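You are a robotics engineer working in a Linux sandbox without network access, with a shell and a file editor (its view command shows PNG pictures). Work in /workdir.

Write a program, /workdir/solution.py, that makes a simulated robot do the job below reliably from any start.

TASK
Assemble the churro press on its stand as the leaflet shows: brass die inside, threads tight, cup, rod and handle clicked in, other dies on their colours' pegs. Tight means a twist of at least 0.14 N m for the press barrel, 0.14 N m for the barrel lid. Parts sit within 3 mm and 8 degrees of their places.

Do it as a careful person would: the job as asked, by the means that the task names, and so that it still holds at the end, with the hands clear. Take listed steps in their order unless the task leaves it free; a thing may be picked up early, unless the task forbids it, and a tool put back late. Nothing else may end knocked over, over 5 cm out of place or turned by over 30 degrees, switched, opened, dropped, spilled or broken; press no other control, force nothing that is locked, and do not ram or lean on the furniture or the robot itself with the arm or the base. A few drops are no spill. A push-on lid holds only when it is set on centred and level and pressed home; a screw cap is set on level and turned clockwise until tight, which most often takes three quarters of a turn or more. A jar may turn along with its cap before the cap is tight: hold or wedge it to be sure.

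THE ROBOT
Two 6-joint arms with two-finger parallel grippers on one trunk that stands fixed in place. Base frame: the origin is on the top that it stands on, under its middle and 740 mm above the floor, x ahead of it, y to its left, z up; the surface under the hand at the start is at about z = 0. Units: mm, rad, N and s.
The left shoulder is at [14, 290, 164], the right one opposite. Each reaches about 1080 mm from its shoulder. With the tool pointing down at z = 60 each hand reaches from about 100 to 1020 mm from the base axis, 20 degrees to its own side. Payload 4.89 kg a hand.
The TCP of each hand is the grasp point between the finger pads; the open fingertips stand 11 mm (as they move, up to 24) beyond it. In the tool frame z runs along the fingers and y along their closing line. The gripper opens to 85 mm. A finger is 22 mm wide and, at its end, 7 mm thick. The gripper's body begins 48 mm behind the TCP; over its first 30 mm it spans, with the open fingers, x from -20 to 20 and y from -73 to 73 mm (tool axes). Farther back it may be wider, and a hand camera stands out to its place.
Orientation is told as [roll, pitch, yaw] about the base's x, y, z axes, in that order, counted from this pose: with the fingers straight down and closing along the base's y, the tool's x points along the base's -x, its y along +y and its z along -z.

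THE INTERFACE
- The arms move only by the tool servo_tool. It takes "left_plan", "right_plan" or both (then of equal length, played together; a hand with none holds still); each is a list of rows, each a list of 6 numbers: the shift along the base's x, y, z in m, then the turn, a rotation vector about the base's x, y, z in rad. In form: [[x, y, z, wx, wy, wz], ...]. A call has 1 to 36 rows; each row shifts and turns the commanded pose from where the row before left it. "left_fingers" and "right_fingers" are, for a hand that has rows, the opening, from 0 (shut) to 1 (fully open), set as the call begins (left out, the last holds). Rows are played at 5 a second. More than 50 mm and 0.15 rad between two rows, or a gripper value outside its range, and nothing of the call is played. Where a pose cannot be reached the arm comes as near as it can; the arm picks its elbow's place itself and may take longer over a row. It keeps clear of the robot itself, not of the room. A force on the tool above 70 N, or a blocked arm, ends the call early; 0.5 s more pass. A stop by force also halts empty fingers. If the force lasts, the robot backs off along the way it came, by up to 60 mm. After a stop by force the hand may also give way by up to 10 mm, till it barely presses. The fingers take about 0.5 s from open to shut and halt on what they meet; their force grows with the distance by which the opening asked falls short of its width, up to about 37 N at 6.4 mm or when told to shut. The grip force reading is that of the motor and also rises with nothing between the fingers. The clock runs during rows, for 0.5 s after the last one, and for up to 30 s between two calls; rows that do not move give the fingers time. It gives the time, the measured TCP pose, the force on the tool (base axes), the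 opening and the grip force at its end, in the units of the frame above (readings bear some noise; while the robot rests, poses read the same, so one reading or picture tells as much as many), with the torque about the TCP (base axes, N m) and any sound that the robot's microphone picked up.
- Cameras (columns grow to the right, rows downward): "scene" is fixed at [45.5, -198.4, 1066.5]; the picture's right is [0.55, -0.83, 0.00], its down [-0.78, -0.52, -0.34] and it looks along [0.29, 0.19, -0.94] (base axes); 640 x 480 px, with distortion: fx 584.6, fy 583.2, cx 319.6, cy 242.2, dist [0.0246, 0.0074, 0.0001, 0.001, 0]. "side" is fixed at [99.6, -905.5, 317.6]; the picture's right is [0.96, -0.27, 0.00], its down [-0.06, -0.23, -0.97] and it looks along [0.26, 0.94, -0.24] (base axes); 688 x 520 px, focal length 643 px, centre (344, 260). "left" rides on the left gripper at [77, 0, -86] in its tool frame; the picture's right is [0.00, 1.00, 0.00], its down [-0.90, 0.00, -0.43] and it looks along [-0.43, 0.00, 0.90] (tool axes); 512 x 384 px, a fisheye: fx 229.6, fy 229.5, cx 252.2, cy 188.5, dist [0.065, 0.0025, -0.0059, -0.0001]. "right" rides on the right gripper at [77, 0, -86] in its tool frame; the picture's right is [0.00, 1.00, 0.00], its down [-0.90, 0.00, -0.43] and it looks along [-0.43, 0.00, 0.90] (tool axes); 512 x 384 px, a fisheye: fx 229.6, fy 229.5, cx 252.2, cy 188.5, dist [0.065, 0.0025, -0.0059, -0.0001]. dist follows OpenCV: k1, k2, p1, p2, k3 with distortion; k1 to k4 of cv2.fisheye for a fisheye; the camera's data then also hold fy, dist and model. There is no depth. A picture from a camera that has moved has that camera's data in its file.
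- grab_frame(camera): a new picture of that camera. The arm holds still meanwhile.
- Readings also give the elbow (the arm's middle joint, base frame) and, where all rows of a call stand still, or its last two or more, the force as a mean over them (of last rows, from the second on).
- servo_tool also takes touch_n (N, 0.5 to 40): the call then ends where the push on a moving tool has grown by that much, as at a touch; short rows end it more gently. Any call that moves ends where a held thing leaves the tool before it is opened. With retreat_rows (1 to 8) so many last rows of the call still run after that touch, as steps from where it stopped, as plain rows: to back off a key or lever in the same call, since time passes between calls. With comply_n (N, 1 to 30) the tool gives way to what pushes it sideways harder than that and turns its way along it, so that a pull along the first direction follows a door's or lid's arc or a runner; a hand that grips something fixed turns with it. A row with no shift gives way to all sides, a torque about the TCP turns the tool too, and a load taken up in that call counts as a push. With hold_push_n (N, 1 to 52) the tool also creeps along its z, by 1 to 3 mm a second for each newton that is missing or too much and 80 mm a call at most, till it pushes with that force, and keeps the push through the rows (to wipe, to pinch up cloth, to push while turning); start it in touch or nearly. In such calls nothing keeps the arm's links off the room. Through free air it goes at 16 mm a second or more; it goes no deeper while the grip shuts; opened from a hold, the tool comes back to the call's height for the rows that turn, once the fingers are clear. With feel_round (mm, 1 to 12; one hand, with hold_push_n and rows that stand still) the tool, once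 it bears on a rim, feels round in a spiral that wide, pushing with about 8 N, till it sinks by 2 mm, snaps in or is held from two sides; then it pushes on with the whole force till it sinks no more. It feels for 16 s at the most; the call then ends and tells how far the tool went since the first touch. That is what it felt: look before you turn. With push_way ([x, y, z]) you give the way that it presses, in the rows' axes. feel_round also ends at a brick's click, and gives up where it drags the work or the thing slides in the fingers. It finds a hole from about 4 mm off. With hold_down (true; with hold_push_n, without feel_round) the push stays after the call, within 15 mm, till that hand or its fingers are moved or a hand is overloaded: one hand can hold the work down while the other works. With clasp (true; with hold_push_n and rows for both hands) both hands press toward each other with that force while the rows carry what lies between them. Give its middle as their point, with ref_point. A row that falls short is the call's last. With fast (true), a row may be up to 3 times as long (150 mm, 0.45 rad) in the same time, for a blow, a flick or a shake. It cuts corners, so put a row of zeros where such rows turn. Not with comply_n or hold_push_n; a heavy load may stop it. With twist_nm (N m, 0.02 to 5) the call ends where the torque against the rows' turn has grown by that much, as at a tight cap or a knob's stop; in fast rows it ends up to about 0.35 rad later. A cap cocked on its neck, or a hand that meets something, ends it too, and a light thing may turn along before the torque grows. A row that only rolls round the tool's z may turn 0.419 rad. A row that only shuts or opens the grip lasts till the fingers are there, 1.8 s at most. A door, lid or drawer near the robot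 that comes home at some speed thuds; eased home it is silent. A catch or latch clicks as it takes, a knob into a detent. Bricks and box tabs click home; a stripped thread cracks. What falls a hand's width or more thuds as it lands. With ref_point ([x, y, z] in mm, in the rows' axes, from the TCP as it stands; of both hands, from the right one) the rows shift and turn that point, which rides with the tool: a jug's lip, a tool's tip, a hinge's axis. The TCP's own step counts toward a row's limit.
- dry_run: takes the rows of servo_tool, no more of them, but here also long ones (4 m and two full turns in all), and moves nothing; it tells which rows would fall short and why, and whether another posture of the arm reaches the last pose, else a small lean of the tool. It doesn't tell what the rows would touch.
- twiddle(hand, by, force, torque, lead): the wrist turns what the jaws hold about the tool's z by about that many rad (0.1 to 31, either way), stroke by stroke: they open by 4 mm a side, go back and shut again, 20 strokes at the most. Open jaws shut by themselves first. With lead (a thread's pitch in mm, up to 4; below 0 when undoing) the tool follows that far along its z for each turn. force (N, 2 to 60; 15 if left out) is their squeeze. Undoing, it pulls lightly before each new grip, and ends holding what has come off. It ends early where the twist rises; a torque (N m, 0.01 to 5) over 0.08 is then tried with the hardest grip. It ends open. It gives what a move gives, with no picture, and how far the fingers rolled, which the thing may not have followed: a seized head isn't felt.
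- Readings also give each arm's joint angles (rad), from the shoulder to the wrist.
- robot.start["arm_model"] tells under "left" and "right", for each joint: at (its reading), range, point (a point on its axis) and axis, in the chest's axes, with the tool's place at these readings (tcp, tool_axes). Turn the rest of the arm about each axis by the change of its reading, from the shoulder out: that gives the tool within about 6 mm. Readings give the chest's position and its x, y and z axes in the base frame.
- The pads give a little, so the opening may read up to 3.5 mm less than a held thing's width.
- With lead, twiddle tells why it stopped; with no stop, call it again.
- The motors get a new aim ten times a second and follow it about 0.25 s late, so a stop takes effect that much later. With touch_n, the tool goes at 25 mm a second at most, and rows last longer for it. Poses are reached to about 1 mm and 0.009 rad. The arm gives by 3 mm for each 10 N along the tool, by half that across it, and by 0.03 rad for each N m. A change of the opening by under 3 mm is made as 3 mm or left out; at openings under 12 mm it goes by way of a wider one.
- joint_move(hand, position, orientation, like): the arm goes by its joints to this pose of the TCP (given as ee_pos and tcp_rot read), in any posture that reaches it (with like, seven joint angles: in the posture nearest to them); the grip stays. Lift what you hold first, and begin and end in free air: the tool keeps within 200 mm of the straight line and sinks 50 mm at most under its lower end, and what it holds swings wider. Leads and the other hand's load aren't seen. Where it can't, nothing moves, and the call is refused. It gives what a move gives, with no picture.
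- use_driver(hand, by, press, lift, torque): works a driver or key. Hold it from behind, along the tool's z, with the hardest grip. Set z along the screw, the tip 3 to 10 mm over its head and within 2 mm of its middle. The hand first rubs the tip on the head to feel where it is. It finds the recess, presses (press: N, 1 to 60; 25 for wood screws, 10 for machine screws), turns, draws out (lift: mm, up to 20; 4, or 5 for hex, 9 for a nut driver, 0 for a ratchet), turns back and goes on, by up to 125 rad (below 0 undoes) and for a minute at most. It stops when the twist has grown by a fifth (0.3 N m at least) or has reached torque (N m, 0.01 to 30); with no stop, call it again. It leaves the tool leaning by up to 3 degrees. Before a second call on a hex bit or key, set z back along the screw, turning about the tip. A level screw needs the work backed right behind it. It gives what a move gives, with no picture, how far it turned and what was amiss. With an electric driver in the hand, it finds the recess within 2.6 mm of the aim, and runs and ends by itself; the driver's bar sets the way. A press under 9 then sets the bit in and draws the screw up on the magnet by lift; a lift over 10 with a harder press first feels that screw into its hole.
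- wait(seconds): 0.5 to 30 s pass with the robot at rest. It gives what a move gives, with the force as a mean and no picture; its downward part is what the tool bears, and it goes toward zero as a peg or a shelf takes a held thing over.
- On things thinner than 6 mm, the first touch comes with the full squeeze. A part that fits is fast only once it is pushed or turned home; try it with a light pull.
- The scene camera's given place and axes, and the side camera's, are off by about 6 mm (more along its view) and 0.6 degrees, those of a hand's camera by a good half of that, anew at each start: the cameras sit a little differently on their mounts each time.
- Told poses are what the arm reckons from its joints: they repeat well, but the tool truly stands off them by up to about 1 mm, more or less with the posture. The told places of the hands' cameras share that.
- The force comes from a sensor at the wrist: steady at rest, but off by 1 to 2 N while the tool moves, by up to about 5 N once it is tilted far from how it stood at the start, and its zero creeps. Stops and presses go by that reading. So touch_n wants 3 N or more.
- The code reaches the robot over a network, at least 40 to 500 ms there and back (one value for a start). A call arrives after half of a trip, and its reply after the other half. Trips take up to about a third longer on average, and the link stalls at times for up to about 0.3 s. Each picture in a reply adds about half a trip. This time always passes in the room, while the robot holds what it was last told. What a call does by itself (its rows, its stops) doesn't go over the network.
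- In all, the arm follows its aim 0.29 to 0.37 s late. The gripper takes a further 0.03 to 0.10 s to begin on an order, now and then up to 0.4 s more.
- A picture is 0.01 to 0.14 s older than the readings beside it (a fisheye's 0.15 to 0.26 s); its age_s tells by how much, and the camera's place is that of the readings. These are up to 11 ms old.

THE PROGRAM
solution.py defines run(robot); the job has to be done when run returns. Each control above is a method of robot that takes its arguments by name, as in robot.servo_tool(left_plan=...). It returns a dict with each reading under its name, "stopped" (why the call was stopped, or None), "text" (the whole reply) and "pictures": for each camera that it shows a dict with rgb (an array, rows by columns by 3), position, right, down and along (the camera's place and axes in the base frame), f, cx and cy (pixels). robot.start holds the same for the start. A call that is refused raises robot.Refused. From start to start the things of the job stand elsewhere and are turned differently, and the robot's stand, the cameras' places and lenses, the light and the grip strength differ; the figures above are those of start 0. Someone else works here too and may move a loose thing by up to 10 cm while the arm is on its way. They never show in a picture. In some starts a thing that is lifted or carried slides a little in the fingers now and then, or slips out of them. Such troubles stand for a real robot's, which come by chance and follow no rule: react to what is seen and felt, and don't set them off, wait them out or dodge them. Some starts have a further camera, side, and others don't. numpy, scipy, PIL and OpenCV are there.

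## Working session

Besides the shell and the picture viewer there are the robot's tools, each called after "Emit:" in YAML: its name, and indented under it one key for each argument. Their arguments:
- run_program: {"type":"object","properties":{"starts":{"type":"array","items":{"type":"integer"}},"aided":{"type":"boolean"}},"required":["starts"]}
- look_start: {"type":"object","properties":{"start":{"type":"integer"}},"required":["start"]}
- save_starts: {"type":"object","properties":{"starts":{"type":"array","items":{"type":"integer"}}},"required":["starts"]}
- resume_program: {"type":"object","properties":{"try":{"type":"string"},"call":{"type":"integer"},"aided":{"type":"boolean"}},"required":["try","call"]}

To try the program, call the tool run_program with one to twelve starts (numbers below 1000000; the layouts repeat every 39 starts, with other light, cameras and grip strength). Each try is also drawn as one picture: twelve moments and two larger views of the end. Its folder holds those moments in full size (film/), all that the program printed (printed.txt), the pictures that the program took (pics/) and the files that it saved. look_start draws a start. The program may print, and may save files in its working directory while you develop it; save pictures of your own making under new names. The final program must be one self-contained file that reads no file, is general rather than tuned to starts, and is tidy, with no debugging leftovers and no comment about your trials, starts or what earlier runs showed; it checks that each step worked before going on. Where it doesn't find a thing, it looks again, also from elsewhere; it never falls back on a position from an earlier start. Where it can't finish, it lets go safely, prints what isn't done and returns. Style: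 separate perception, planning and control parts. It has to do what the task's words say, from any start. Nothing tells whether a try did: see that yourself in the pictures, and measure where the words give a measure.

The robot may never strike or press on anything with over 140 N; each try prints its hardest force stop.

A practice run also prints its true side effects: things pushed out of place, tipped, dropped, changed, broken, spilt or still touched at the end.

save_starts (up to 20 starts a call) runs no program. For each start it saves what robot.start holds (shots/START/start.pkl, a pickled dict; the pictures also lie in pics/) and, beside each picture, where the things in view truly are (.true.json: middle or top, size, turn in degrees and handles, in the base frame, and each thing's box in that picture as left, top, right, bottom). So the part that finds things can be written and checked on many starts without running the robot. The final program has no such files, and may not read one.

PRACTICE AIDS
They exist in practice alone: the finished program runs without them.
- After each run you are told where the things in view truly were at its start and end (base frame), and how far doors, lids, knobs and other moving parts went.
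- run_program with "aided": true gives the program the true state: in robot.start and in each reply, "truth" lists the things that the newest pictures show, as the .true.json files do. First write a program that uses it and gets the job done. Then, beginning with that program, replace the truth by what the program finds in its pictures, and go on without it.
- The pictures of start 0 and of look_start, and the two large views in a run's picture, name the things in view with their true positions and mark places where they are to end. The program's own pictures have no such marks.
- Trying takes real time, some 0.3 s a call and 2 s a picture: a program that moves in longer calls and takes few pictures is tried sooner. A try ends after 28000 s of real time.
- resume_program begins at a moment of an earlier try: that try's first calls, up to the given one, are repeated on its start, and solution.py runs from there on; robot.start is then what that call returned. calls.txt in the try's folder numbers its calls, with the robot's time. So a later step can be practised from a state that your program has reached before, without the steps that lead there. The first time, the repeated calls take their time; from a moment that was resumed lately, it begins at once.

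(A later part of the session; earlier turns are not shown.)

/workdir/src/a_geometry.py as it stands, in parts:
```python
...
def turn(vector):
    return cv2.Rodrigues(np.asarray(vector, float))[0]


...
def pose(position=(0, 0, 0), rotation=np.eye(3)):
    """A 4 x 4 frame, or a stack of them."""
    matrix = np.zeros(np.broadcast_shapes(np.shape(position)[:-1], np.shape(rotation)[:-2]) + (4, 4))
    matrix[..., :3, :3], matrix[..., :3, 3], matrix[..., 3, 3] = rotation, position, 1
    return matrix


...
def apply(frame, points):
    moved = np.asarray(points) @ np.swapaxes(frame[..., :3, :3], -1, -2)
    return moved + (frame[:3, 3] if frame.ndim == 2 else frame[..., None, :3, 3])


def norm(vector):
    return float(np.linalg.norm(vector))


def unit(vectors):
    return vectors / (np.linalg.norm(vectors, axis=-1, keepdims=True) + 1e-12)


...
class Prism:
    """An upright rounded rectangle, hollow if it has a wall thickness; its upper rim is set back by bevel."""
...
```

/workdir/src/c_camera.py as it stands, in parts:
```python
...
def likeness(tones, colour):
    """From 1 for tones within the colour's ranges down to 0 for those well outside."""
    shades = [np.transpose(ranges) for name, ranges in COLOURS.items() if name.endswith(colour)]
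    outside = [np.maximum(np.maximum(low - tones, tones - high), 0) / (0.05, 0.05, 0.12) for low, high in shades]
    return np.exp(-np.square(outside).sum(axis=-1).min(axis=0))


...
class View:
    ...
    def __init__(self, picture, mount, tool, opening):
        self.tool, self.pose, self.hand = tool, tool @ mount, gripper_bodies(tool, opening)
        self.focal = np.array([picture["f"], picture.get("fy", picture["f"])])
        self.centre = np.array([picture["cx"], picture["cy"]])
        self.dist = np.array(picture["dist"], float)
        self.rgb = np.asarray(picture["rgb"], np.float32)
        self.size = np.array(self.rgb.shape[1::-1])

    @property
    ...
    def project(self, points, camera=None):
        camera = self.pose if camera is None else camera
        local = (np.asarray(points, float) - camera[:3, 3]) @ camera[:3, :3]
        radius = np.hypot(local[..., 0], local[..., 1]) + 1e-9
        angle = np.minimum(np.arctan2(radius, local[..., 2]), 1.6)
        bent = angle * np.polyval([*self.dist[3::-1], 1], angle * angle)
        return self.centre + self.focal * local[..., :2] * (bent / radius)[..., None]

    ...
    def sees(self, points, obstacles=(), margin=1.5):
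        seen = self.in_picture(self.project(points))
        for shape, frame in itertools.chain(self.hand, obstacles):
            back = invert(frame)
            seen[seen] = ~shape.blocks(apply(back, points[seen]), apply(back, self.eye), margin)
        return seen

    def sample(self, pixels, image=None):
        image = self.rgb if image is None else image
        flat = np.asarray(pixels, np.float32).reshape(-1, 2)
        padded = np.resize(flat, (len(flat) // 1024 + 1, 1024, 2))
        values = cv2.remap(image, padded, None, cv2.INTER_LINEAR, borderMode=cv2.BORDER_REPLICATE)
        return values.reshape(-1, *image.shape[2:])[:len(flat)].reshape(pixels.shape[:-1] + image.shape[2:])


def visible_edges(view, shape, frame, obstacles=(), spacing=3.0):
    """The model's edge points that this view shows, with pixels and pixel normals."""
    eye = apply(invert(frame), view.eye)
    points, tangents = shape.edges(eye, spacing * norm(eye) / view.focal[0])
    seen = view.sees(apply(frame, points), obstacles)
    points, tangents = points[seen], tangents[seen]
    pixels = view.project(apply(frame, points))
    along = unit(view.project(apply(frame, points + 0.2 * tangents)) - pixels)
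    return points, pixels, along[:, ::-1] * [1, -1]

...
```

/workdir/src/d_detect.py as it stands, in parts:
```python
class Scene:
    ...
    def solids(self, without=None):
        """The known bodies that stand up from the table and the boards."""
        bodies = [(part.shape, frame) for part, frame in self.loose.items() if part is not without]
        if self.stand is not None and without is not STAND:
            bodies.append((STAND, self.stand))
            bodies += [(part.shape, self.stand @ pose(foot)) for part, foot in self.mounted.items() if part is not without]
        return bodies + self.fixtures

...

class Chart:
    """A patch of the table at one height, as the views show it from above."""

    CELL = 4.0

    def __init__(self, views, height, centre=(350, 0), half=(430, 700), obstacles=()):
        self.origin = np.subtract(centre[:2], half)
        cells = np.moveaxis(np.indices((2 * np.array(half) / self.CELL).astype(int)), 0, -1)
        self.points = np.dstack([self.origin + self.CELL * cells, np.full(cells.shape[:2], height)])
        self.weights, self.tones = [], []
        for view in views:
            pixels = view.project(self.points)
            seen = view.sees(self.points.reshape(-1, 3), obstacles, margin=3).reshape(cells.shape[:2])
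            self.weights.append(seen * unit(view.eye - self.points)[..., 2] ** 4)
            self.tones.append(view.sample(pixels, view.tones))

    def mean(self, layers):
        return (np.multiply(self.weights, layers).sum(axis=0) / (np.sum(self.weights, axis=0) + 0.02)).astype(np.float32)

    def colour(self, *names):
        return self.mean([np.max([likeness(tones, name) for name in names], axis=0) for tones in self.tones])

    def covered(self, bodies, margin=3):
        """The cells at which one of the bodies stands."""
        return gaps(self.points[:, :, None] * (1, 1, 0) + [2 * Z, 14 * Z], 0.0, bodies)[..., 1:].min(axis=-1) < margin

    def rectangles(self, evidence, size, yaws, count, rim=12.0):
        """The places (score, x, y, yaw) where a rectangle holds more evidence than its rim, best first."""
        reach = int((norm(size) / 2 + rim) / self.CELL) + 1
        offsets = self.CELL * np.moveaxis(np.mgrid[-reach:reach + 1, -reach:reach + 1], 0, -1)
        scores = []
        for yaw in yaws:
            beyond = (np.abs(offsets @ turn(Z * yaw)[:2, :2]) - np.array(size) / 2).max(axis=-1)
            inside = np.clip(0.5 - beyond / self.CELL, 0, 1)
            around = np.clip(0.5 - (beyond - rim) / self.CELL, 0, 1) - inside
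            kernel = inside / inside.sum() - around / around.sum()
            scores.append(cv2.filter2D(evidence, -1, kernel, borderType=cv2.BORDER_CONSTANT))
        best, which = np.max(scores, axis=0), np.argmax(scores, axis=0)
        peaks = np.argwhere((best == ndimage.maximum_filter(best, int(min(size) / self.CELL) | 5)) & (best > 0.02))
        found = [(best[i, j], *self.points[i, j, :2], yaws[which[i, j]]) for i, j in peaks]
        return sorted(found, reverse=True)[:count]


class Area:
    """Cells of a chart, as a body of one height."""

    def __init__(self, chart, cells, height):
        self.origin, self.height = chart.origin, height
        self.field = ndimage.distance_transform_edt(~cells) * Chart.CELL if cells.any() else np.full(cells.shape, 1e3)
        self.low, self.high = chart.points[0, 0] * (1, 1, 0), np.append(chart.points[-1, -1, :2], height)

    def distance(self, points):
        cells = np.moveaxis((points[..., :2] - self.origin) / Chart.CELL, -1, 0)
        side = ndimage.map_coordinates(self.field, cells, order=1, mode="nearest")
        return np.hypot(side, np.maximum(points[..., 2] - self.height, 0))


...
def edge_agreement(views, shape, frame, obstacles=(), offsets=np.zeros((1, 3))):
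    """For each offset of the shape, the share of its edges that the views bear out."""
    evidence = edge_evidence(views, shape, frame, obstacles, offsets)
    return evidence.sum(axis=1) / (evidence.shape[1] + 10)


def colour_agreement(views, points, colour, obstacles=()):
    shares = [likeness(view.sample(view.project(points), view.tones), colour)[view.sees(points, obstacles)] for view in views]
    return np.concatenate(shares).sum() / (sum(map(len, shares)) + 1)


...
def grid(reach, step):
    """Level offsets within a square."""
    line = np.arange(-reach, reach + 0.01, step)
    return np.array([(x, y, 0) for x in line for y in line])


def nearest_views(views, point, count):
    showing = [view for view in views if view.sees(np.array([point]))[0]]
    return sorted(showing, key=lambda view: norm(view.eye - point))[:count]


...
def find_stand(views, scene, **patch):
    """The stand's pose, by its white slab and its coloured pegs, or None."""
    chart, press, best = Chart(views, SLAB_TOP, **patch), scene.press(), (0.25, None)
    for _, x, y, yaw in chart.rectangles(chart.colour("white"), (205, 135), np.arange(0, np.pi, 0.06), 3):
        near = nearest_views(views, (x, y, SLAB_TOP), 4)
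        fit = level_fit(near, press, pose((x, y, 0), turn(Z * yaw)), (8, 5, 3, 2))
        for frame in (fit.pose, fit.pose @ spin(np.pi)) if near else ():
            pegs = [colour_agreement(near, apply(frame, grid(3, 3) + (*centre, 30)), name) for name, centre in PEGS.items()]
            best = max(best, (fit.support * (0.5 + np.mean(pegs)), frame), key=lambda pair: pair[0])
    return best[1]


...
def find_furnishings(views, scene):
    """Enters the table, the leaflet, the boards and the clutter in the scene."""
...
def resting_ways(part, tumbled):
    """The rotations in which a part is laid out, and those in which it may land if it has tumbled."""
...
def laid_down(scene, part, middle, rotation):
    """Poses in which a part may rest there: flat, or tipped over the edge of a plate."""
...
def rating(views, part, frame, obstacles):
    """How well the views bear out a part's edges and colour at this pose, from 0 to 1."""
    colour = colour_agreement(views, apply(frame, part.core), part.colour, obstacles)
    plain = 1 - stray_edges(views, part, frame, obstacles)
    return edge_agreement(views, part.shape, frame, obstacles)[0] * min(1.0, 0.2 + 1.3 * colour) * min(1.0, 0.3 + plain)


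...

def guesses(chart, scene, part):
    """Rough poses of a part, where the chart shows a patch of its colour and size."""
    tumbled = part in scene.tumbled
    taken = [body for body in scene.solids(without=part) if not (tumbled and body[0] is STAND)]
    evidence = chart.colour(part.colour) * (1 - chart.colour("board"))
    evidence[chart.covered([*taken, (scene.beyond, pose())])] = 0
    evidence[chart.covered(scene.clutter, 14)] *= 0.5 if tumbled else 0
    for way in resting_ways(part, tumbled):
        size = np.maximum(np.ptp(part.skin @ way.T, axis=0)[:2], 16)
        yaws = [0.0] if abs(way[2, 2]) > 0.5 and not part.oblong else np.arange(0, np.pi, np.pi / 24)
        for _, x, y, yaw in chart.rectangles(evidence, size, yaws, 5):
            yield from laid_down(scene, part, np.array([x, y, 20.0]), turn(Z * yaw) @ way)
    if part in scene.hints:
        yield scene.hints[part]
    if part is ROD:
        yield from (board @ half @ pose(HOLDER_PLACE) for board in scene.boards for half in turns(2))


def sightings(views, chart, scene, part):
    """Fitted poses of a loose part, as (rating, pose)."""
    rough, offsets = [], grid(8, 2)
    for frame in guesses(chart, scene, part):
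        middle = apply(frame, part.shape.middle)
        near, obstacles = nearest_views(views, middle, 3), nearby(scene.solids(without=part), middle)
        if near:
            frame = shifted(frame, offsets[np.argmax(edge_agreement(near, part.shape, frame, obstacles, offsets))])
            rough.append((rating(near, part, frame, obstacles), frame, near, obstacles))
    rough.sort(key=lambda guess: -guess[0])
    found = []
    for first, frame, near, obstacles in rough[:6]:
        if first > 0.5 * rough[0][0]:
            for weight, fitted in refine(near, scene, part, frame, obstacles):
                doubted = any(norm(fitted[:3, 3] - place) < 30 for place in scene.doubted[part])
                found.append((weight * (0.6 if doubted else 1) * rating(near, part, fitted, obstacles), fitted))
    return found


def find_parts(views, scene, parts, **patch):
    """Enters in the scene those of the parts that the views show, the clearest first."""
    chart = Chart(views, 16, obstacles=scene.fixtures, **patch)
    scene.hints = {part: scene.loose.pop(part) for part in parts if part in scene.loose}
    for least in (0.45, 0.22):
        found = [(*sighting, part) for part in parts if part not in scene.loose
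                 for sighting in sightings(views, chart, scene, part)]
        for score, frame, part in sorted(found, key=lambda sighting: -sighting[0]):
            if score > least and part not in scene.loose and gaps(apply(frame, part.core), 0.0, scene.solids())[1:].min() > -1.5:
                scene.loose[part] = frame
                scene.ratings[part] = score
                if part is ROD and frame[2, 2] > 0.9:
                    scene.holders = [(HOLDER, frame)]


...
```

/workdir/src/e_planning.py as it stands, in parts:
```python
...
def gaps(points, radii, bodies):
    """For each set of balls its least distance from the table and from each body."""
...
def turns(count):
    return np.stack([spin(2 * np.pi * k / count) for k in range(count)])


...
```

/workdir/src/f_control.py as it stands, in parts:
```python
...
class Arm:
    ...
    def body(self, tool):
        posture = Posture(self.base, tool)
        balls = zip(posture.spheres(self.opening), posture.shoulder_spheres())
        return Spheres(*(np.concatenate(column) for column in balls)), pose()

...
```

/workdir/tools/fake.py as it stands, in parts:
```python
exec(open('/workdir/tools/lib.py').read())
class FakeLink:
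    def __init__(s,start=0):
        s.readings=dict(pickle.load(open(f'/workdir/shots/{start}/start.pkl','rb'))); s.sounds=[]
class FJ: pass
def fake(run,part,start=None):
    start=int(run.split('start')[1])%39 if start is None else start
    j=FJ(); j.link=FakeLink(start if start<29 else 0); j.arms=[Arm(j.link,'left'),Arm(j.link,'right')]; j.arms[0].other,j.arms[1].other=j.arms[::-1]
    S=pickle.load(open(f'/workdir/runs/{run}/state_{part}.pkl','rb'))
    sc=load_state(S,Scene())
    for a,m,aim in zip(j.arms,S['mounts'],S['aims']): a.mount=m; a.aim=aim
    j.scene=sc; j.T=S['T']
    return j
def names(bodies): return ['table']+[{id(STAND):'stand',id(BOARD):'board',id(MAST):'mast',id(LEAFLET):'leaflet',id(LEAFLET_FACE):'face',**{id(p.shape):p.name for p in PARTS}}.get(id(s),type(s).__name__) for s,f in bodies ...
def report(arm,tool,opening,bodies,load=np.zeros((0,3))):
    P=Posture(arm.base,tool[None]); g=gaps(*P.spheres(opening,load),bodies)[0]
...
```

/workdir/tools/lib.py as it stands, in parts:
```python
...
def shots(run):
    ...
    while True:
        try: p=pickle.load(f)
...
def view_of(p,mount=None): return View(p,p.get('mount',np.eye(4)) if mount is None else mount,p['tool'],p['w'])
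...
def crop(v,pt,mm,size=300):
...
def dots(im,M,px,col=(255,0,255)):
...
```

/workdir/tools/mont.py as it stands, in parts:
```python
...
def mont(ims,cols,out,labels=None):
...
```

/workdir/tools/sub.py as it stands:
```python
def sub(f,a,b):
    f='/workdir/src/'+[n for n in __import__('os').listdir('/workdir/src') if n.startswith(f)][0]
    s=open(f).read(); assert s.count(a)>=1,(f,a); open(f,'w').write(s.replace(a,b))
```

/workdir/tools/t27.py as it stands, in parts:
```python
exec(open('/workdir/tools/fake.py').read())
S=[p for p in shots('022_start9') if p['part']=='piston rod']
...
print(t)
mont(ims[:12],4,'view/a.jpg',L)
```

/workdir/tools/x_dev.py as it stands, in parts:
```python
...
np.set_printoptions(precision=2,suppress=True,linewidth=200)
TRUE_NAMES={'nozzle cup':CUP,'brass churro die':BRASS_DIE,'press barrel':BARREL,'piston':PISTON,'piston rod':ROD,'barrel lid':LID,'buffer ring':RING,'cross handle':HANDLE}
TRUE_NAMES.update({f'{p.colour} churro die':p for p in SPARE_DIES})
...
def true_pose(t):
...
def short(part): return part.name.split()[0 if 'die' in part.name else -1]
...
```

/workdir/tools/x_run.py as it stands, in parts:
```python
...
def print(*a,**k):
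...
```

```bash
cd /workdir; awk '($1>=100 && $1<=110) || ($1>=278 && $1<=285) || ($1>=370 && $1<=390) || ($1>=557 && $1<=564)' runs/022_start25/rows.txt | cut -c1-150
```

```text
100 160.9 l 3  [241.8, -104.9, 68.9] [0.002, -0.002, -1.045] F [-0.4, 0.4, 3.5] T [-0.02, -0.01, 0.0] w 15.6   
101 162.2 l 3  [241.9, -105.1, 68.9] [0.002, -0.002, -1.045] F [-0.8, 1.0, 6.1] T [0.01, -0.02, -0.01] w 15.6   
102 163.5 l 3  [242.1, -105.2, 68.9] [0.002, -0.002, -1.045] F [-1.5, 2.7, 11.5] T [0.01, 0.01, 0.01] w 15.6   
103 164.8 l 3  [242.2, -105.2, 68.8] [0.002, -0.001, -1.047] F [-2.1, 3.4, 13.9] T [0.07, 0.04, -0.01] w 15.6   
104 166.1 l 3  [242.2, -105.2, 68.8] [0.002, -0.001, -1.047] F [-2.2, 4.1, 16.4] T [0.09, 0.08, -0.02] w 15.6   
105 167.3 l 3  [242.2, -105.2, 68.8] [0.002, -0.001, -1.047] F [-2.9, 5.0, 19.1] T [0.06, 0.05, -0.04] w 15.6   
106 168.6 l 3  [242.2, -105.2, 68.7] [0.002, -0.001, -1.047] F [-3.3, 5.2, 21.6] T [0.15, 0.08, -0.05] w 16.1   
107 169.9 l 3  [242.3, -105.3, 68.7] [0.002, 0.0, -1.049] F [-3.3, 5.9, 24.0] T [0.16, 0.08, -0.02] w 16.1   
108 171.2 l 3  [242.3, -105.3, 68.6] [0.002, 0.002, -1.051] F [-4.2, 7.0, 28.9] T [0.2, 0.11, -0.06] w 16.1   
109 172.5 l 3  [241.9, -104.9, 67.6] [0.002, 0.002, -1.051] F [-4.7, 8.5, 29.7] T [0.2, 0.17, -0.05] w 16.1  snap 
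110 174.8 l 8  [242.5, -104.7, 127.4] [0.001, 0.0, -1.047] F [-0.5, 0.1, 0.3] T [0.0, -0.07, -0.04] w 15.6   
278 464.0 r 2  [241.1, -105.4, 282.0] [0.002, 0.0, 0.309] F [0.8, 0.7, 0.3] T [-0.09, 0.1, 0.01] w 12.0   
279 471.9 r 36 {'touch_n': 4.0} [241.7, -104.5, 197.8] [0.002, 0.0, 0.309] F [0.8, -0.3, 1.0] T [0.06, 0.11, 0.03] w 12.0 stopped in row 36 (right han
280 473.2 r 3  [241.8, -104.4, 197.7] [0.002, 0.0, 0.309] F [0.3, -0.3, 3.0] T [0.01, 0.1, 0.03] w 12.0   
281 474.5 r 3  [241.9, -104.3, 197.7] [0.0, 0.0, 0.309] F [-0.1, -0.4, 5.7] T [-0.05, 0.13, 0.03] w 12.0   
282 475.8 r 3  [241.7, -104.4, 197.6] [0.002, -0.002, 0.309] F [0.5, -0.2, 8.5] T [-0.06, 0.17, 0.02] w 12.0   
283 477.1 r 3  [242.0, -104.2, 197.6] [0.0, 0.0, 0.309] F [-0.1, -0.9, 11.0] T [-0.08, 0.24, 0.03] w 12.0   
284 478.4 r 3  [241.8, -104.3, 196.6] [0.0, 0.0, 0.309] F [-0.9, -1.7, 14.1] T [0.0, 0.22, 0.01] w 12.0  snap 
285 479.7 r 3  [241.0, -105.0, 196.7] [0.002, -0.005, 0.309] F [1.4, 0.8, 2.6] T [0.08, -0.03, 0.02] w 12.0   
370 629.3 r 2  [242.6, -104.8, 192.3] [0.0, 0.002, 1.568] F [0.6, -0.1, 0.1] T [0.01, 0.09, 0.02] w 40.0   
371 630.4 r 2  [242.6, -104.8, 192.3] [0.0, 0.002, 1.568] F [0.8, -0.2, -0.1] T [0.02, 0.12, 0.02] w 40.0   
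372 632.6 r 9 {'touch_n': 4.0} [242.5, -104.9, 178.7] [0.0, 0.002, 1.569] F [0.7, -0.2, 0.7] T [0.03, 0.09, 0.03] w 40.0 stopped in row 8 (right hand)
373 633.9 r 3  [242.0, -104.8, 178.7] [-0.002, 0.0, 1.569] F [2.3, -0.3, 2.7] T [-0.03, 0.07, 0.02] w 40.0   
374 635.2 r 3  [242.3, -104.8, 178.6] [0.0, 0.002, 1.569] F [1.3, -1.0, 5.3] T [-0.02, 0.15, 0.02] w 40.0   
375 636.5 r 3  [242.4, -104.8, 178.6] [0.0, 0.002, 1.569] F [0.2, -1.6, 8.4] T [-0.01, 0.17, 0.02] w 40.4   
376 637.8 r 3  [242.6, -104.7, 178.5] [0.002, 0.002, 1.569] F [-0.7, -2.3, 13.7] T [-0.07, 0.21, 0.03] w 40.8   
377 639.0 r 3  [242.2, -104.9, 178.5] [-0.002, -0.002, 1.569] F [0.2, 0.0, 15.5] T [-0.08, 0.17, 0.02] w 40.8   
378 640.3 r 3  [242.7, -104.7, 178.4] [0.002, 0.0, 1.569] F [-0.7, -2.7, 18.9] T [-0.11, 0.24, 0.02] w 40.8   
379 641.6 r 3  [242.4, -104.8, 178.4] [-0.001, 0.0, 1.569] F [-0.3, -0.9, 20.9] T [-0.11, 0.24, 0.02] w 41.2   
380 643.9 r 3  [241.8, -104.7, 179.4] [0.002, 0.0, 1.569] F [-2.5, -4.9, 29.1] T [-0.07, 0.28, 0.03] w 31.9   
381 645.8 r 3  [242.5, -104.5, 178.7] [-0.002, 0.0, 1.569] F [-0.4, -2.0, 27.0] T [-0.09, 0.28, 0.01] w 37.6   
382 647.1 r 3  [242.4, -104.6, 178.6] [-0.003, -0.002, 1.569] F [-1.0, -2.5, 30.9] T [-0.13, 0.32, 0.02] w 37.9   
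383 648.4 r 3  [242.4, -104.5, 178.6] [-0.003, -0.002, 1.569] F [-1.5, -2.9, 33.8] T [-0.15, 0.32, 0.02] w 37.9   
384 649.7 r 3  [242.4, -104.5, 178.5] [-0.003, -0.002, 1.569] F [-2.2, -3.0, 36.6] T [-0.21, 0.29, 0.02] w 38.4   
385 651.0 r 3  [242.5, -104.5, 178.5] [-0.002, -0.002, 1.569] F [-2.1, -3.7, 38.8] T [-0.2, 0.4, 0.02] w 38.4   
386 652.9 r 3  [242.6, -104.7, 175.2] [0.0, 0.0, 1.569] F [0.1, -2.2, 28.5] T [-0.14, 0.26, 0.01] w 51.6   
387 654.2 r 3  [242.6, -104.5, 177.6] [-0.002, 0.0, 1.569] F [-3.4, -4.6, 45.0] T [-0.25, 0.47, 0.01] w 42.0   
388 655.5 r 3  [243.0, -104.1, 178.9] [0.0, 0.0, 1.571] F [0.8, 0.1, 7.4] T [0.03, 0.06, 0.02] w 37.2 stopped in row 2 (right hand): the held thing le
389 657.3 r 6  [241.2, -105.3, 237.1] [0.002, 0.0, 1.571] F [0.8, 0.1, -0.2] T [-0.02, 0.11, 0.0] w 40.0   
390 658.9 r 3 {'right_fingers': 1.0} [241.2, -105.2, 237.0] [0.002, 0.0, 1.571] F [0.7, 0.0, 0.2] T [-0.02, 0.1, -0.01] w 85.2   
557 905.5 r 2  [248.1, -102.2, 240.7] [0.001, 0.689, 0.565] F [0.3, -0.1, 0.8] T [0.05, -0.04, -0.01] w 24.0   
558 907.8 r 10 {'touch_n': 4.0} [248.2, -101.8, 224.9] [0.003, 0.689, 0.565] F [0.3, 0.1, 2.6] T [0.11, -0.06, -0.03] w 24.0 stopped in row 9 (right h
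559 909.1 r 3  [248.3, -101.7, 224.9] [0.004, 0.691, 0.565] F [0.2, -0.2, 5.0] T [0.11, -0.03, -0.04] w 24.0   
560 910.4 r 3  [248.5, -101.5, 224.8] [0.004, 0.691, 0.565] F [0.1, 0.1, 8.2] T [0.03, 0.01, -0.01] w 24.0   
561 911.7 r 3  [248.8, -101.3, 224.9] [0.004, 0.693, 0.565] F [0.1, -0.4, 11.6] T [0.07, 0.04, -0.05] w 24.0   
562 913.1 r 3  [248.4, -101.7, 224.8] [0.003, 0.691, 0.565] F [0.5, 0.0, 14.8] T [0.07, 0.0, -0.03] w 24.0   
563 914.4 r 3  [248.4, -101.8, 223.8] [0.003, 0.691, 0.565] F [0.2, 0.1, 18.1] T [0.06, 0.03, -0.03] w 24.0  snap 
564 915.7 r 3  [248.6, -101.6, 223.8] [0.003, 0.691, 0.565] F [0.2, -0.5, 5.0] T [0.08, 0.09, -0.07] w 24.0   
```

```bash
cd /workdir; cat > tools/t28.py <<'E'
exec(open('/workdir/tools/fake.py').read())
ims=[];L=[]
for run in ('022_start7','022_start8','022_start10','022_start16'):
    S=shots(run)[:16]; j=fake(run,'cup'); m={a.side:a.mount for a in j.arms}
    V=[view_of(p,m[p['side']]) for p in S]; t=j.T['cross handle']; c=np.array(t['centre'],float); F=j.scene.loose[HANDLE]; f=apply(F,HANDLE.shape.middle)
    near=nearest_views(V,c,3); TF=true_pose(t)
    print(run,t['centre'],t['yaw'],t['tilt'],'found',np.round(f),'true rating',rating(near,HANDLE,TF,[]),edge_agreement(near,HANDLE.shape,TF,offsets=grid(3,1)).max(),[round(colour_agreement([v],apply(TF,HANDLE.core),'brown'),2) for v in near])
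    for v in near[:3]:
        ims.append(crop(v,c,90,240)[0]); L.append(run)
        print(np.round(np.median(v.sample(v.project(apply(TF,HANDLE.core)),v.tones),axis=0),2),end='')
    print()
    v=nearest_views(V,f,1)[0]; im,M=crop(v,f,90,240); ims.append(dots(im,M,visible_edges(v,HANDLE.shape,F)[1])); L.append('found')
mont(ims,4,'view/a.jpg',L)
E
python3 tools/t28.py
```

```text
022_start7 [232.0, -243.0, 19.0] 93.0 0 found [702. 234.  11.] true rating 0.5236573698384732 0.5480973441389445 [np.float64(0.98), np.float64(0.99), np.float64(0.99)]
[ 0.38 -0.23 -0.3 ][ 0.43 -0.3  -0.54][ 0.42 -0.32 -0.6 ]
022_start8 [238.0, -217.0, 16.0] -80.0 11 found [659. 290.  11.] true rating 0.39022055549825085 0.4009281983530378 [np.float64(0.99), np.float64(0.99), np.float64(0.98)]
[ 0.36 -0.27 -0.81][ 0.38 -0.27 -1.  ][ 0.38 -0.33 -0.72]
022_start10 [151.0, -245.0, 16.0] -178.0 6 found [653. 144.  11.] true rating 0.40836034699687024 0.418279902002963 [np.float64(0.99), np.float64(0.98), np.float64(0.94)]
[ 0.37 -0.33 -0.73][ 0.42 -0.32 -0.98][ 0.4  -0.29 -1.3 ]
022_start16 [158.0, -192.0, 11.0] -91.0 0 found [ 163. -191.   11.] true rating 0.44471678553713295 0.4644968507955563 [np.float64(0.99), np.float64(0.99), np.float64(0.98)]
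[ 0.32 -0.23 -0.28][ 0.4  -0.29 -0.7 ][ 0.42 -0.3  -0.55]
```

View /workdir/view/a.jpg

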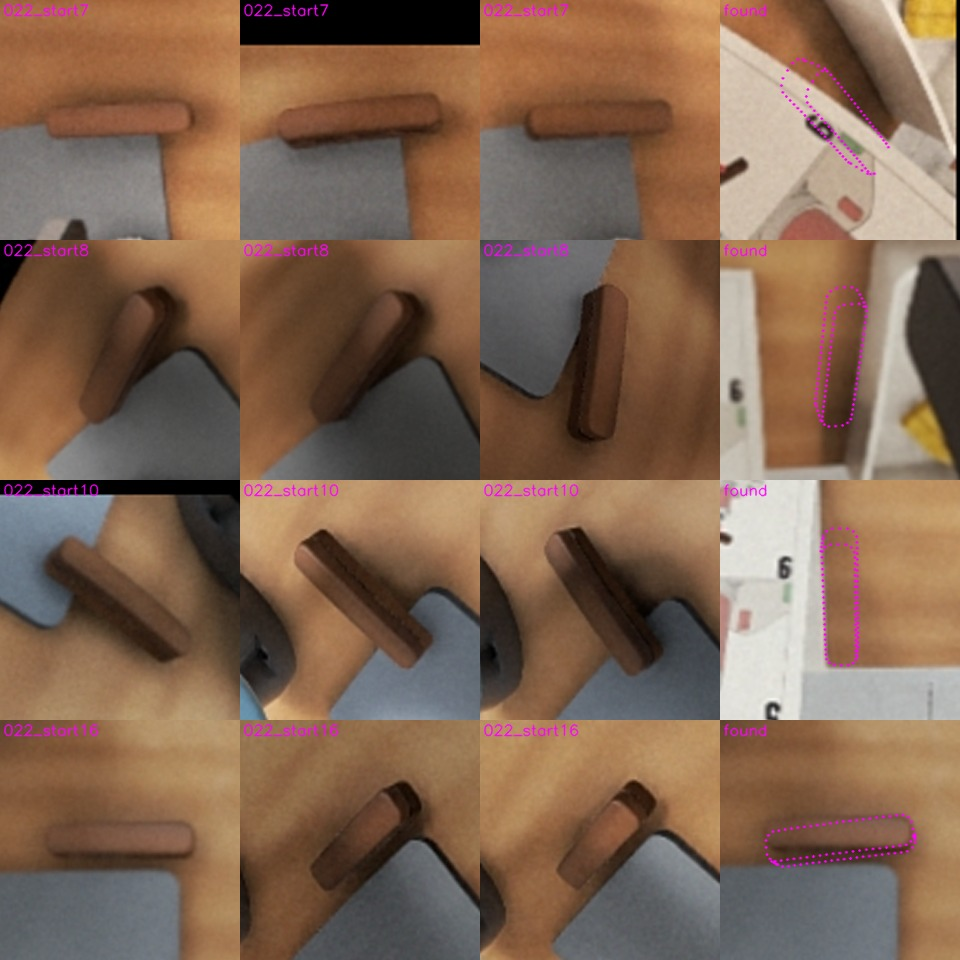

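```bash
cd /workdir; cat > tools/t29.py <<'E'
exec(open('/workdir/tools/fake.py').read())
ims=[];L=[]
for run in ('022_start5','022_start7','022_start8','022_start10'):
    S=shots(run)[:8]; j=fake(run,'cup'); m={a.side:a.mount for a in j.arms}
    V=[view_of(p,m[p['side']]) for p in S]
    t=time.time(); ch=Chart(V,20,obstacles=j.scene.fixtures); t1=time.time()-t
    d=ch.mean([v.sample(v.project(ch.points),v.steps)[...,2] for v in V]); print(t1,time.time()-t)
    ims.append(cv2.resize(cv2.cvtColor((255*d[25:]).astype(np.uint8),8),None,fx=1.9,fy=1.9))
mont(ims,2,'view/a.jpg')
E
python3 tools/t29.py
```

```text
0.7762179374694824 0.8997280597686768
0.7666432857513428 0.8895208835601807
0.7555050849914551 0.8791794776916504
0.7270917892456055 0.8502504825592041
```

View /workdir/view/a.jpg

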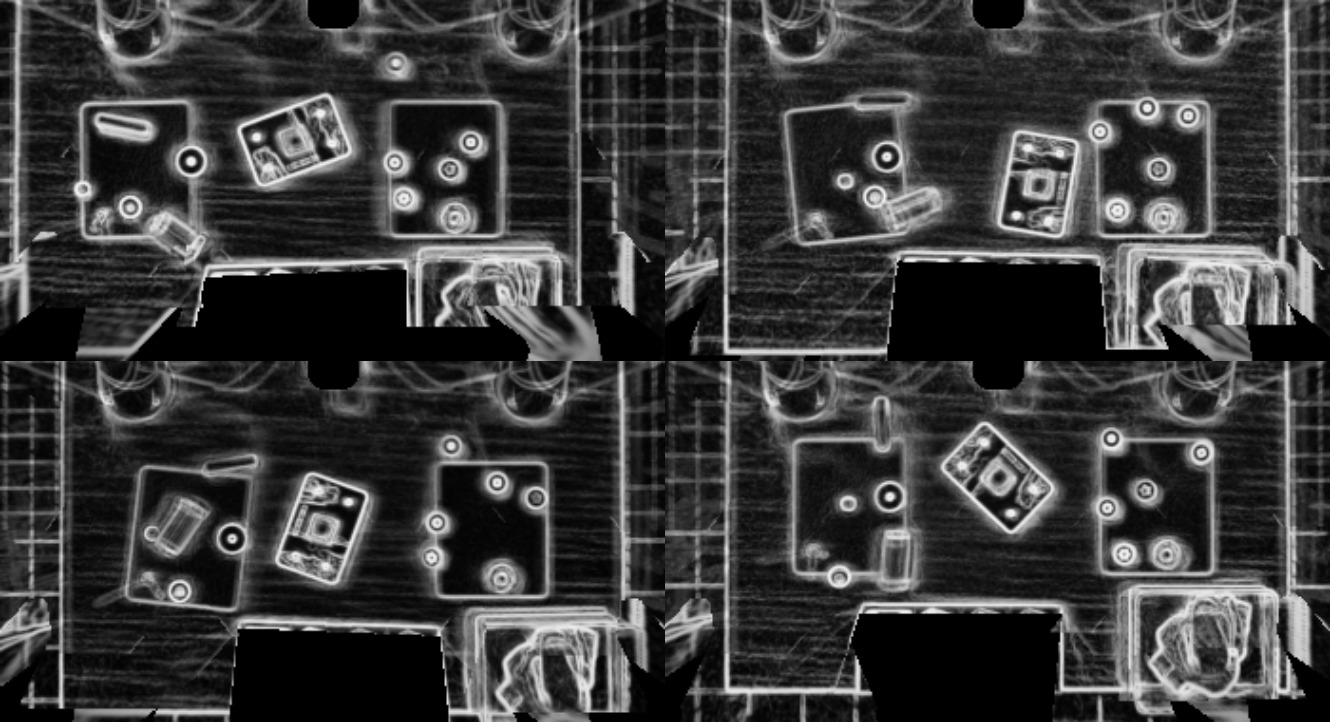

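```bash
cd /workdir; cp -r src old/src_022; cat > /tmp/ed1.py <<'E'
import sys; sys.path.insert(0,'/workdir/tools')
from sub import sub
sub('c_','''        self.size = np.array(self.rgb.shape[1::-1])
''','''        self.size, self.before = np.array(self.rgb.shape[1::-1]), None
''')
sub('c_','''        return values.reshape(-1, *image.shape[2:])[:len(flat)].reshape(pixels.shape[:-1] + image.shape[2:])
''','''        return values.reshape(-1, *image.shape[2:])[:len(flat)].reshape(pixels.shape[:-1] + image.shape[2:])

    def tones_at(self, points):
        return self.sample(self.project(points), self.tones)

    def novelty(self, points):
        """How clearly the points look otherwise than in the view before from this pose; 1 if there is none."""
        if self.before is None:
            return np.ones(points.shape[:-1])
        change = (self.tones_at(points) - self.before.tones_at(points)) / (0.06, 0.06, 0.12)
        return np.clip(np.linalg.norm(change, axis=-1) - 0.6, 0, 1)
''')
s=open('/workdir/src/d_detect.py').read()
a=s.index('class Chart:'); b=s.index('class Area:')
s=s[:a]+'''class Chart:
    """A patch of the table at one height, as the views show it from above."""

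    CELL = 4.0

    def __init__(self, views, height, centre=(350, 0), half=(430, 700), obstacles=()):
        self.views, self.origin = views, np.subtract(centre[:2], half)
        cells = np.moveaxis(np.indices((2 * np.array(half) / self.CELL).astype(int)), 0, -1)
        self.points = np.dstack([self.origin + self.CELL * cells, np.full(cells.shape[:2], height)])
        self.weights = [view.sees(self.points.reshape(-1, 3), obstacles, margin=3).reshape(cells.shape[:2])
                        * unit(view.eye - self.points)[..., 2] ** 4 for view in views]
        self.tones = [view.tones_at(self.points) for view in views]

    def mean(self, layers):
        return np.multiply(self.weights, layers).sum(axis=0) / (np.sum(self.weights, axis=0) + 0.02)

    def colour(self, *names):
        return self.mean([np.max([likeness(tones, name) for name in names], axis=0) for tones in self.tones])

    @cached_property
    def novelty(self):
        return self.mean([view.novelty(self.points) for view in self.views])

    @cached_property
    def edges(self):
        """The edges as complex numbers, whose angle is twice that of their normals."""
        layers = []
        for view in self.views:
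            pixels = view.project(self.points)
            along_x = unit(np.gradient(pixels, axis=0)) @ (1, 1j)
            layers.append(view.sample(pixels, view.steps) @ (1, -1j, 0) * along_x ** 2)
        return self.mean(layers)

    def covered(self, bodies, margin=3):
        """The cells at which one of the bodies stands."""
        return gaps(self.points[:, :, None] * (1, 1, 0) + [2 * Z, 14 * Z], 0.0, bodies)[..., 1:].min(axis=-1) < margin

    def places(self, measure, size, yaws, count, rounded=False):
        """The places (score, x, y, yaw) of a rectangle or a disc that a measure rates highest, best first."""
        reach = int(norm(size) / 2 / self.CELL) + 4
        offsets = grid(reach * self.CELL, self.CELL).reshape(2 * reach + 1, -1, 3)
        figure = Prism(np.divide(size, 2), size[0] / 2 if rounded else 4, -1e3, 1e3)
        scores = [measure(figure.distance(local), local[..., 1]) for local in (offsets @ turn(Z * yaw) for yaw in yaws)]
        best, which = np.max(scores, axis=0), np.argmax(scores, axis=0)
        peaks = np.argwhere((best == ndimage.maximum_filter(best, int(min(size) / self.CELL) | 5)) & (best > 0.02))
        return sorted(((best[i, j], *self.points[i, j, :2], yaws[which[i, j]]) for i, j in peaks), reverse=True)[:count]

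    def patches(self, evidence, *search):
        """The places where the figure holds more evidence than its rim."""
        def measure(beyond, _):
            inside, grown = (np.clip(0.5 - (beyond - rim) / self.CELL, 0, 1) for rim in (0, 12))
            return correlate(evidence, inside / inside.sum() - (grown - inside) / (grown - inside).sum())

        return self.places(measure, *search)

    def outlines(self, evidence, *search):
        """The places where the figure holds evidence and has edges along both its sides."""
        def measure(beyond, across):
            normals = unit(np.dstack(np.gradient(beyond))) @ (1, 1j)
            halves = [np.exp(-(beyond / 3) ** 2) * (side * across > 0) for side in (-1, 1)]
            kernels = [half / half.sum() * normals ** 2 for half in halves]
            sides = [correlate(self.edges.real, k.real) + correlate(self.edges.imag, k.imag) for k in kernels]
            return np.minimum(*sides) * correlate(evidence, (beyond < 0) / (beyond < 0).sum())

        return self.places(measure, *search)


def correlate(layer, kernel):
    return cv2.filter2D(layer.astype(np.float32), -1, kernel.astype(np.float32), borderType=cv2.BORDER_CONSTANT)


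'''+s[b:]
s=s.replace('chart.rectangles(','chart.patches(')
s=s.replace('''    shares = [likeness(view.sample(view.project(points), view.tones), colour)[view.sees(points, obstacles)] for view in views]''','''    shares = [likeness(view.tones_at(points), colour)[view.sees(points, obstacles)] for view in views]''')
a=s.index('def guesses('); b=s.index('def sightings(')
s=s[:a]+'''def guesses(chart, scene, part):
    """Rough poses of a part, where the chart shows a patch or an outline of its colour and size."""
    tumbled = part in scene.tumbled
    taken = [body for body in scene.solids(without=part) if not (tumbled and body[0] is STAND)]
    colour = chart.colour(part.colour) * (0.2 + 0.8 * chart.novelty if tumbled else 1)
    colour[chart.covered([*taken, (scene.beyond, pose())]) | chart.covered(scene.fixtures, 16)] = 0
    colour[chart.covered(scene.clutter, 14)] *= 0.5 if tumbled else 0
    for way in resting_ways(part, tumbled):
        size = np.maximum(np.ptp(part.skin @ way.T, axis=0)[:2], 14)
        rounded = abs(way[2, 2]) > 0.9 and not part.oblong
        search = size, [0.0] if rounded else np.arange(0, np.pi, np.pi / 32), 4, rounded
        for _, x, y, yaw in chart.patches(colour * (1 - chart.colour("board")), *search) + chart.outlines(colour, *search):
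            yield from laid_down(scene, part, np.array([x, y, 20.0]), turn(Z * yaw) @ way)
    if part in scene.hints:
        yield scene.hints[part]
    if part is ROD:
        yield from (board @ half @ pose(HOLDER_PLACE) for board in scene.boards for half in turns(2))


'''+s[b:]
s=s.replace("chart = Chart(views, 16, obstacles=scene.fixtures, **patch)","chart = Chart(views, 19, obstacles=scene.fixtures, **patch)")
open('/workdir/src/d_detect.py','w').write(s)
E
python3 /tmp/ed1.py; cat > tools/t30.py <<'E'
exec(open('/workdir/tools/fake.py').read())
NAME={p:k for k,p in TRUE_NAMES.items()}
for run in sys.argv[1:]:
    S=shots(run)[:8]; j=fake(run,'cup'); m={a.side:a.mount for a in j.arms}
    V=[view_of(p,m[p['side']]) for p in S]; sc=j.scene; sc.loose={}
    t=time.process_time(); find_furnishings(V,sc); find_parts(V,sc,PARTS)
    print(run[4:],f'{time.process_time()-t:.0f}s b{len(sc.boards)} f{len(sc.fixtures)}',' | '.join((f"{short(p)} {sc.ratings[p]:.2f} "+(err(p,sc.loose[p],j.T[NAME[p]]) if NAME[p] in j.T and norm(apply(sc.loose[p],p.shape.middle)-j.T[NAME[p]]['centre'])>2.5 else '')) if p in sc.loose else short(p)+' NONE' for p in PARTS),flush=True)
E
cd runs; R=($(ls -d 022_* 019_*)); cd ..; (python3 tools/t30.py ${R[@]:0:7} > /tmp/o1 2>&1 &  python3 tools/t30.py ${R[@]:7} > /tmp/o2 2>&1; wait); cat /tmp/o1 /tmp/o2
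```

```text
start0 22s b2 f3 cup 0.59  | brass 0.57  | barrel 0.61 0.5/-2.5/t1 | piston 0.53  | rod 0.41  | lid 0.78  | ring 0.64  | handle 0.55  | black 0.63  | blue 0.72  | green 0.60  | red 0.67 
start1 19s b2 f3 cup 0.57  | brass 0.61  | barrel 0.57  | piston 0.52  | rod 0.25  | lid 0.62  | ring 0.46 0.7/-6.0/t-34 | handle 0.62  | black 0.62  | blue 0.71  | green 0.69  | red 0.68 
start3 17s b2 f3 cup 0.56  | brass 0.64  | barrel 0.46  | piston 0.56  | rod 0.32  | lid 0.80  | ring 0.62  | handle 0.67  | black 0.60  | blue 0.74  | green 0.68  | red 0.73 
start4 18s b2 f3 cup 0.60  | brass 0.48  | barrel 0.58  | piston 0.48  | rod 0.29  | lid 0.77  | ring 0.51  | handle 0.73  | black 0.58  | blue 0.71  | green 0.68  | red 0.68 
start10 19s b2 f3 cup 0.61  | brass 0.64  | barrel 0.61  | piston 0.47  | rod 0.35  | lid 0.78  | ring 0.62  | handle 0.53 2.9/-5.0/t-6 | black 0.58  | blue 0.70  | green 0.68  | red 0.65 
start16 21s b2 f3 cup 0.58  | brass 0.50  | barrel 0.56  | piston 0.53  | rod 0.35  | lid 0.68 1.0/-5.5/t-12 | ring 0.59  | handle 0.48  | black 0.60  | blue 0.65  | green 0.67  | red 0.70 
start2 20s b2 f3 cup 0.57  | brass 0.58  | barrel 0.51  | piston 0.49 0.2/-5.0/t-18 | rod 0.27  | lid 0.78  | ring 0.41  | handle 0.62  | black 0.62  | blue 0.70  | green 0.68  | red 0.60 
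start25 21s b2 f3 cup 0.62  | brass 0.58  | barrel 0.60  | piston 0.55  | rod 0.34  | lid 0.75  | ring 0.64  | handle 0.72  | black 0.57  | blue 0.74  | green 0.66  | red 0.66 
start3 18s b2 f3 cup 0.56  | brass 0.65  | barrel 0.46  | piston 0.53  | rod 0.32  | lid 0.81  | ring 0.62  | handle 0.67  | black 0.60  | blue 0.74  | green 0.68  | red 0.73 
start5 18s b2 f3 cup 0.53  | brass 0.59  | barrel 0.48  | piston 0.53  | rod 0.27  | lid 0.82  | ring 0.64  | handle 0.68  | black 0.59  | blue 0.65  | green 0.67  | red 0.63 
start6 18s b2 f3 cup 0.60  | brass 0.53  | barrel 0.58  | piston 0.56  | rod 0.37  | lid 0.45  | ring 0.64  | handle 0.60  | black 0.61  | blue 0.70  | green 0.70  | red 0.62 
start7 18s b2 f3 cup 0.51  | brass 0.60  | barrel 0.52  | piston 0.54  | rod 0.32  | lid 0.77  | ring 0.60  | handle 0.54  | black 0.61  | blue 0.70  | green 0.68  | red 0.73 
start8 20s b2 f3 cup 0.52  | brass 0.47 1.4/-6.0/t-17 | barrel 0.62  | piston 0.49  | rod 0.31  | lid 0.75  | ring 0.45  | handle 0.43 1.6/-5.0/t-11 | black 0.64  | blue 0.70  | green 0.68  | red 0.65 
start9 20s b2 f3 cup 0.61  | brass 0.43  | barrel 0.58  | piston 0.52  | rod 0.33  | lid 0.78  | ring 0.59  | handle 0.57  | black 0.60  | blue 0.69  | green 0.67  | red 0.70 
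```

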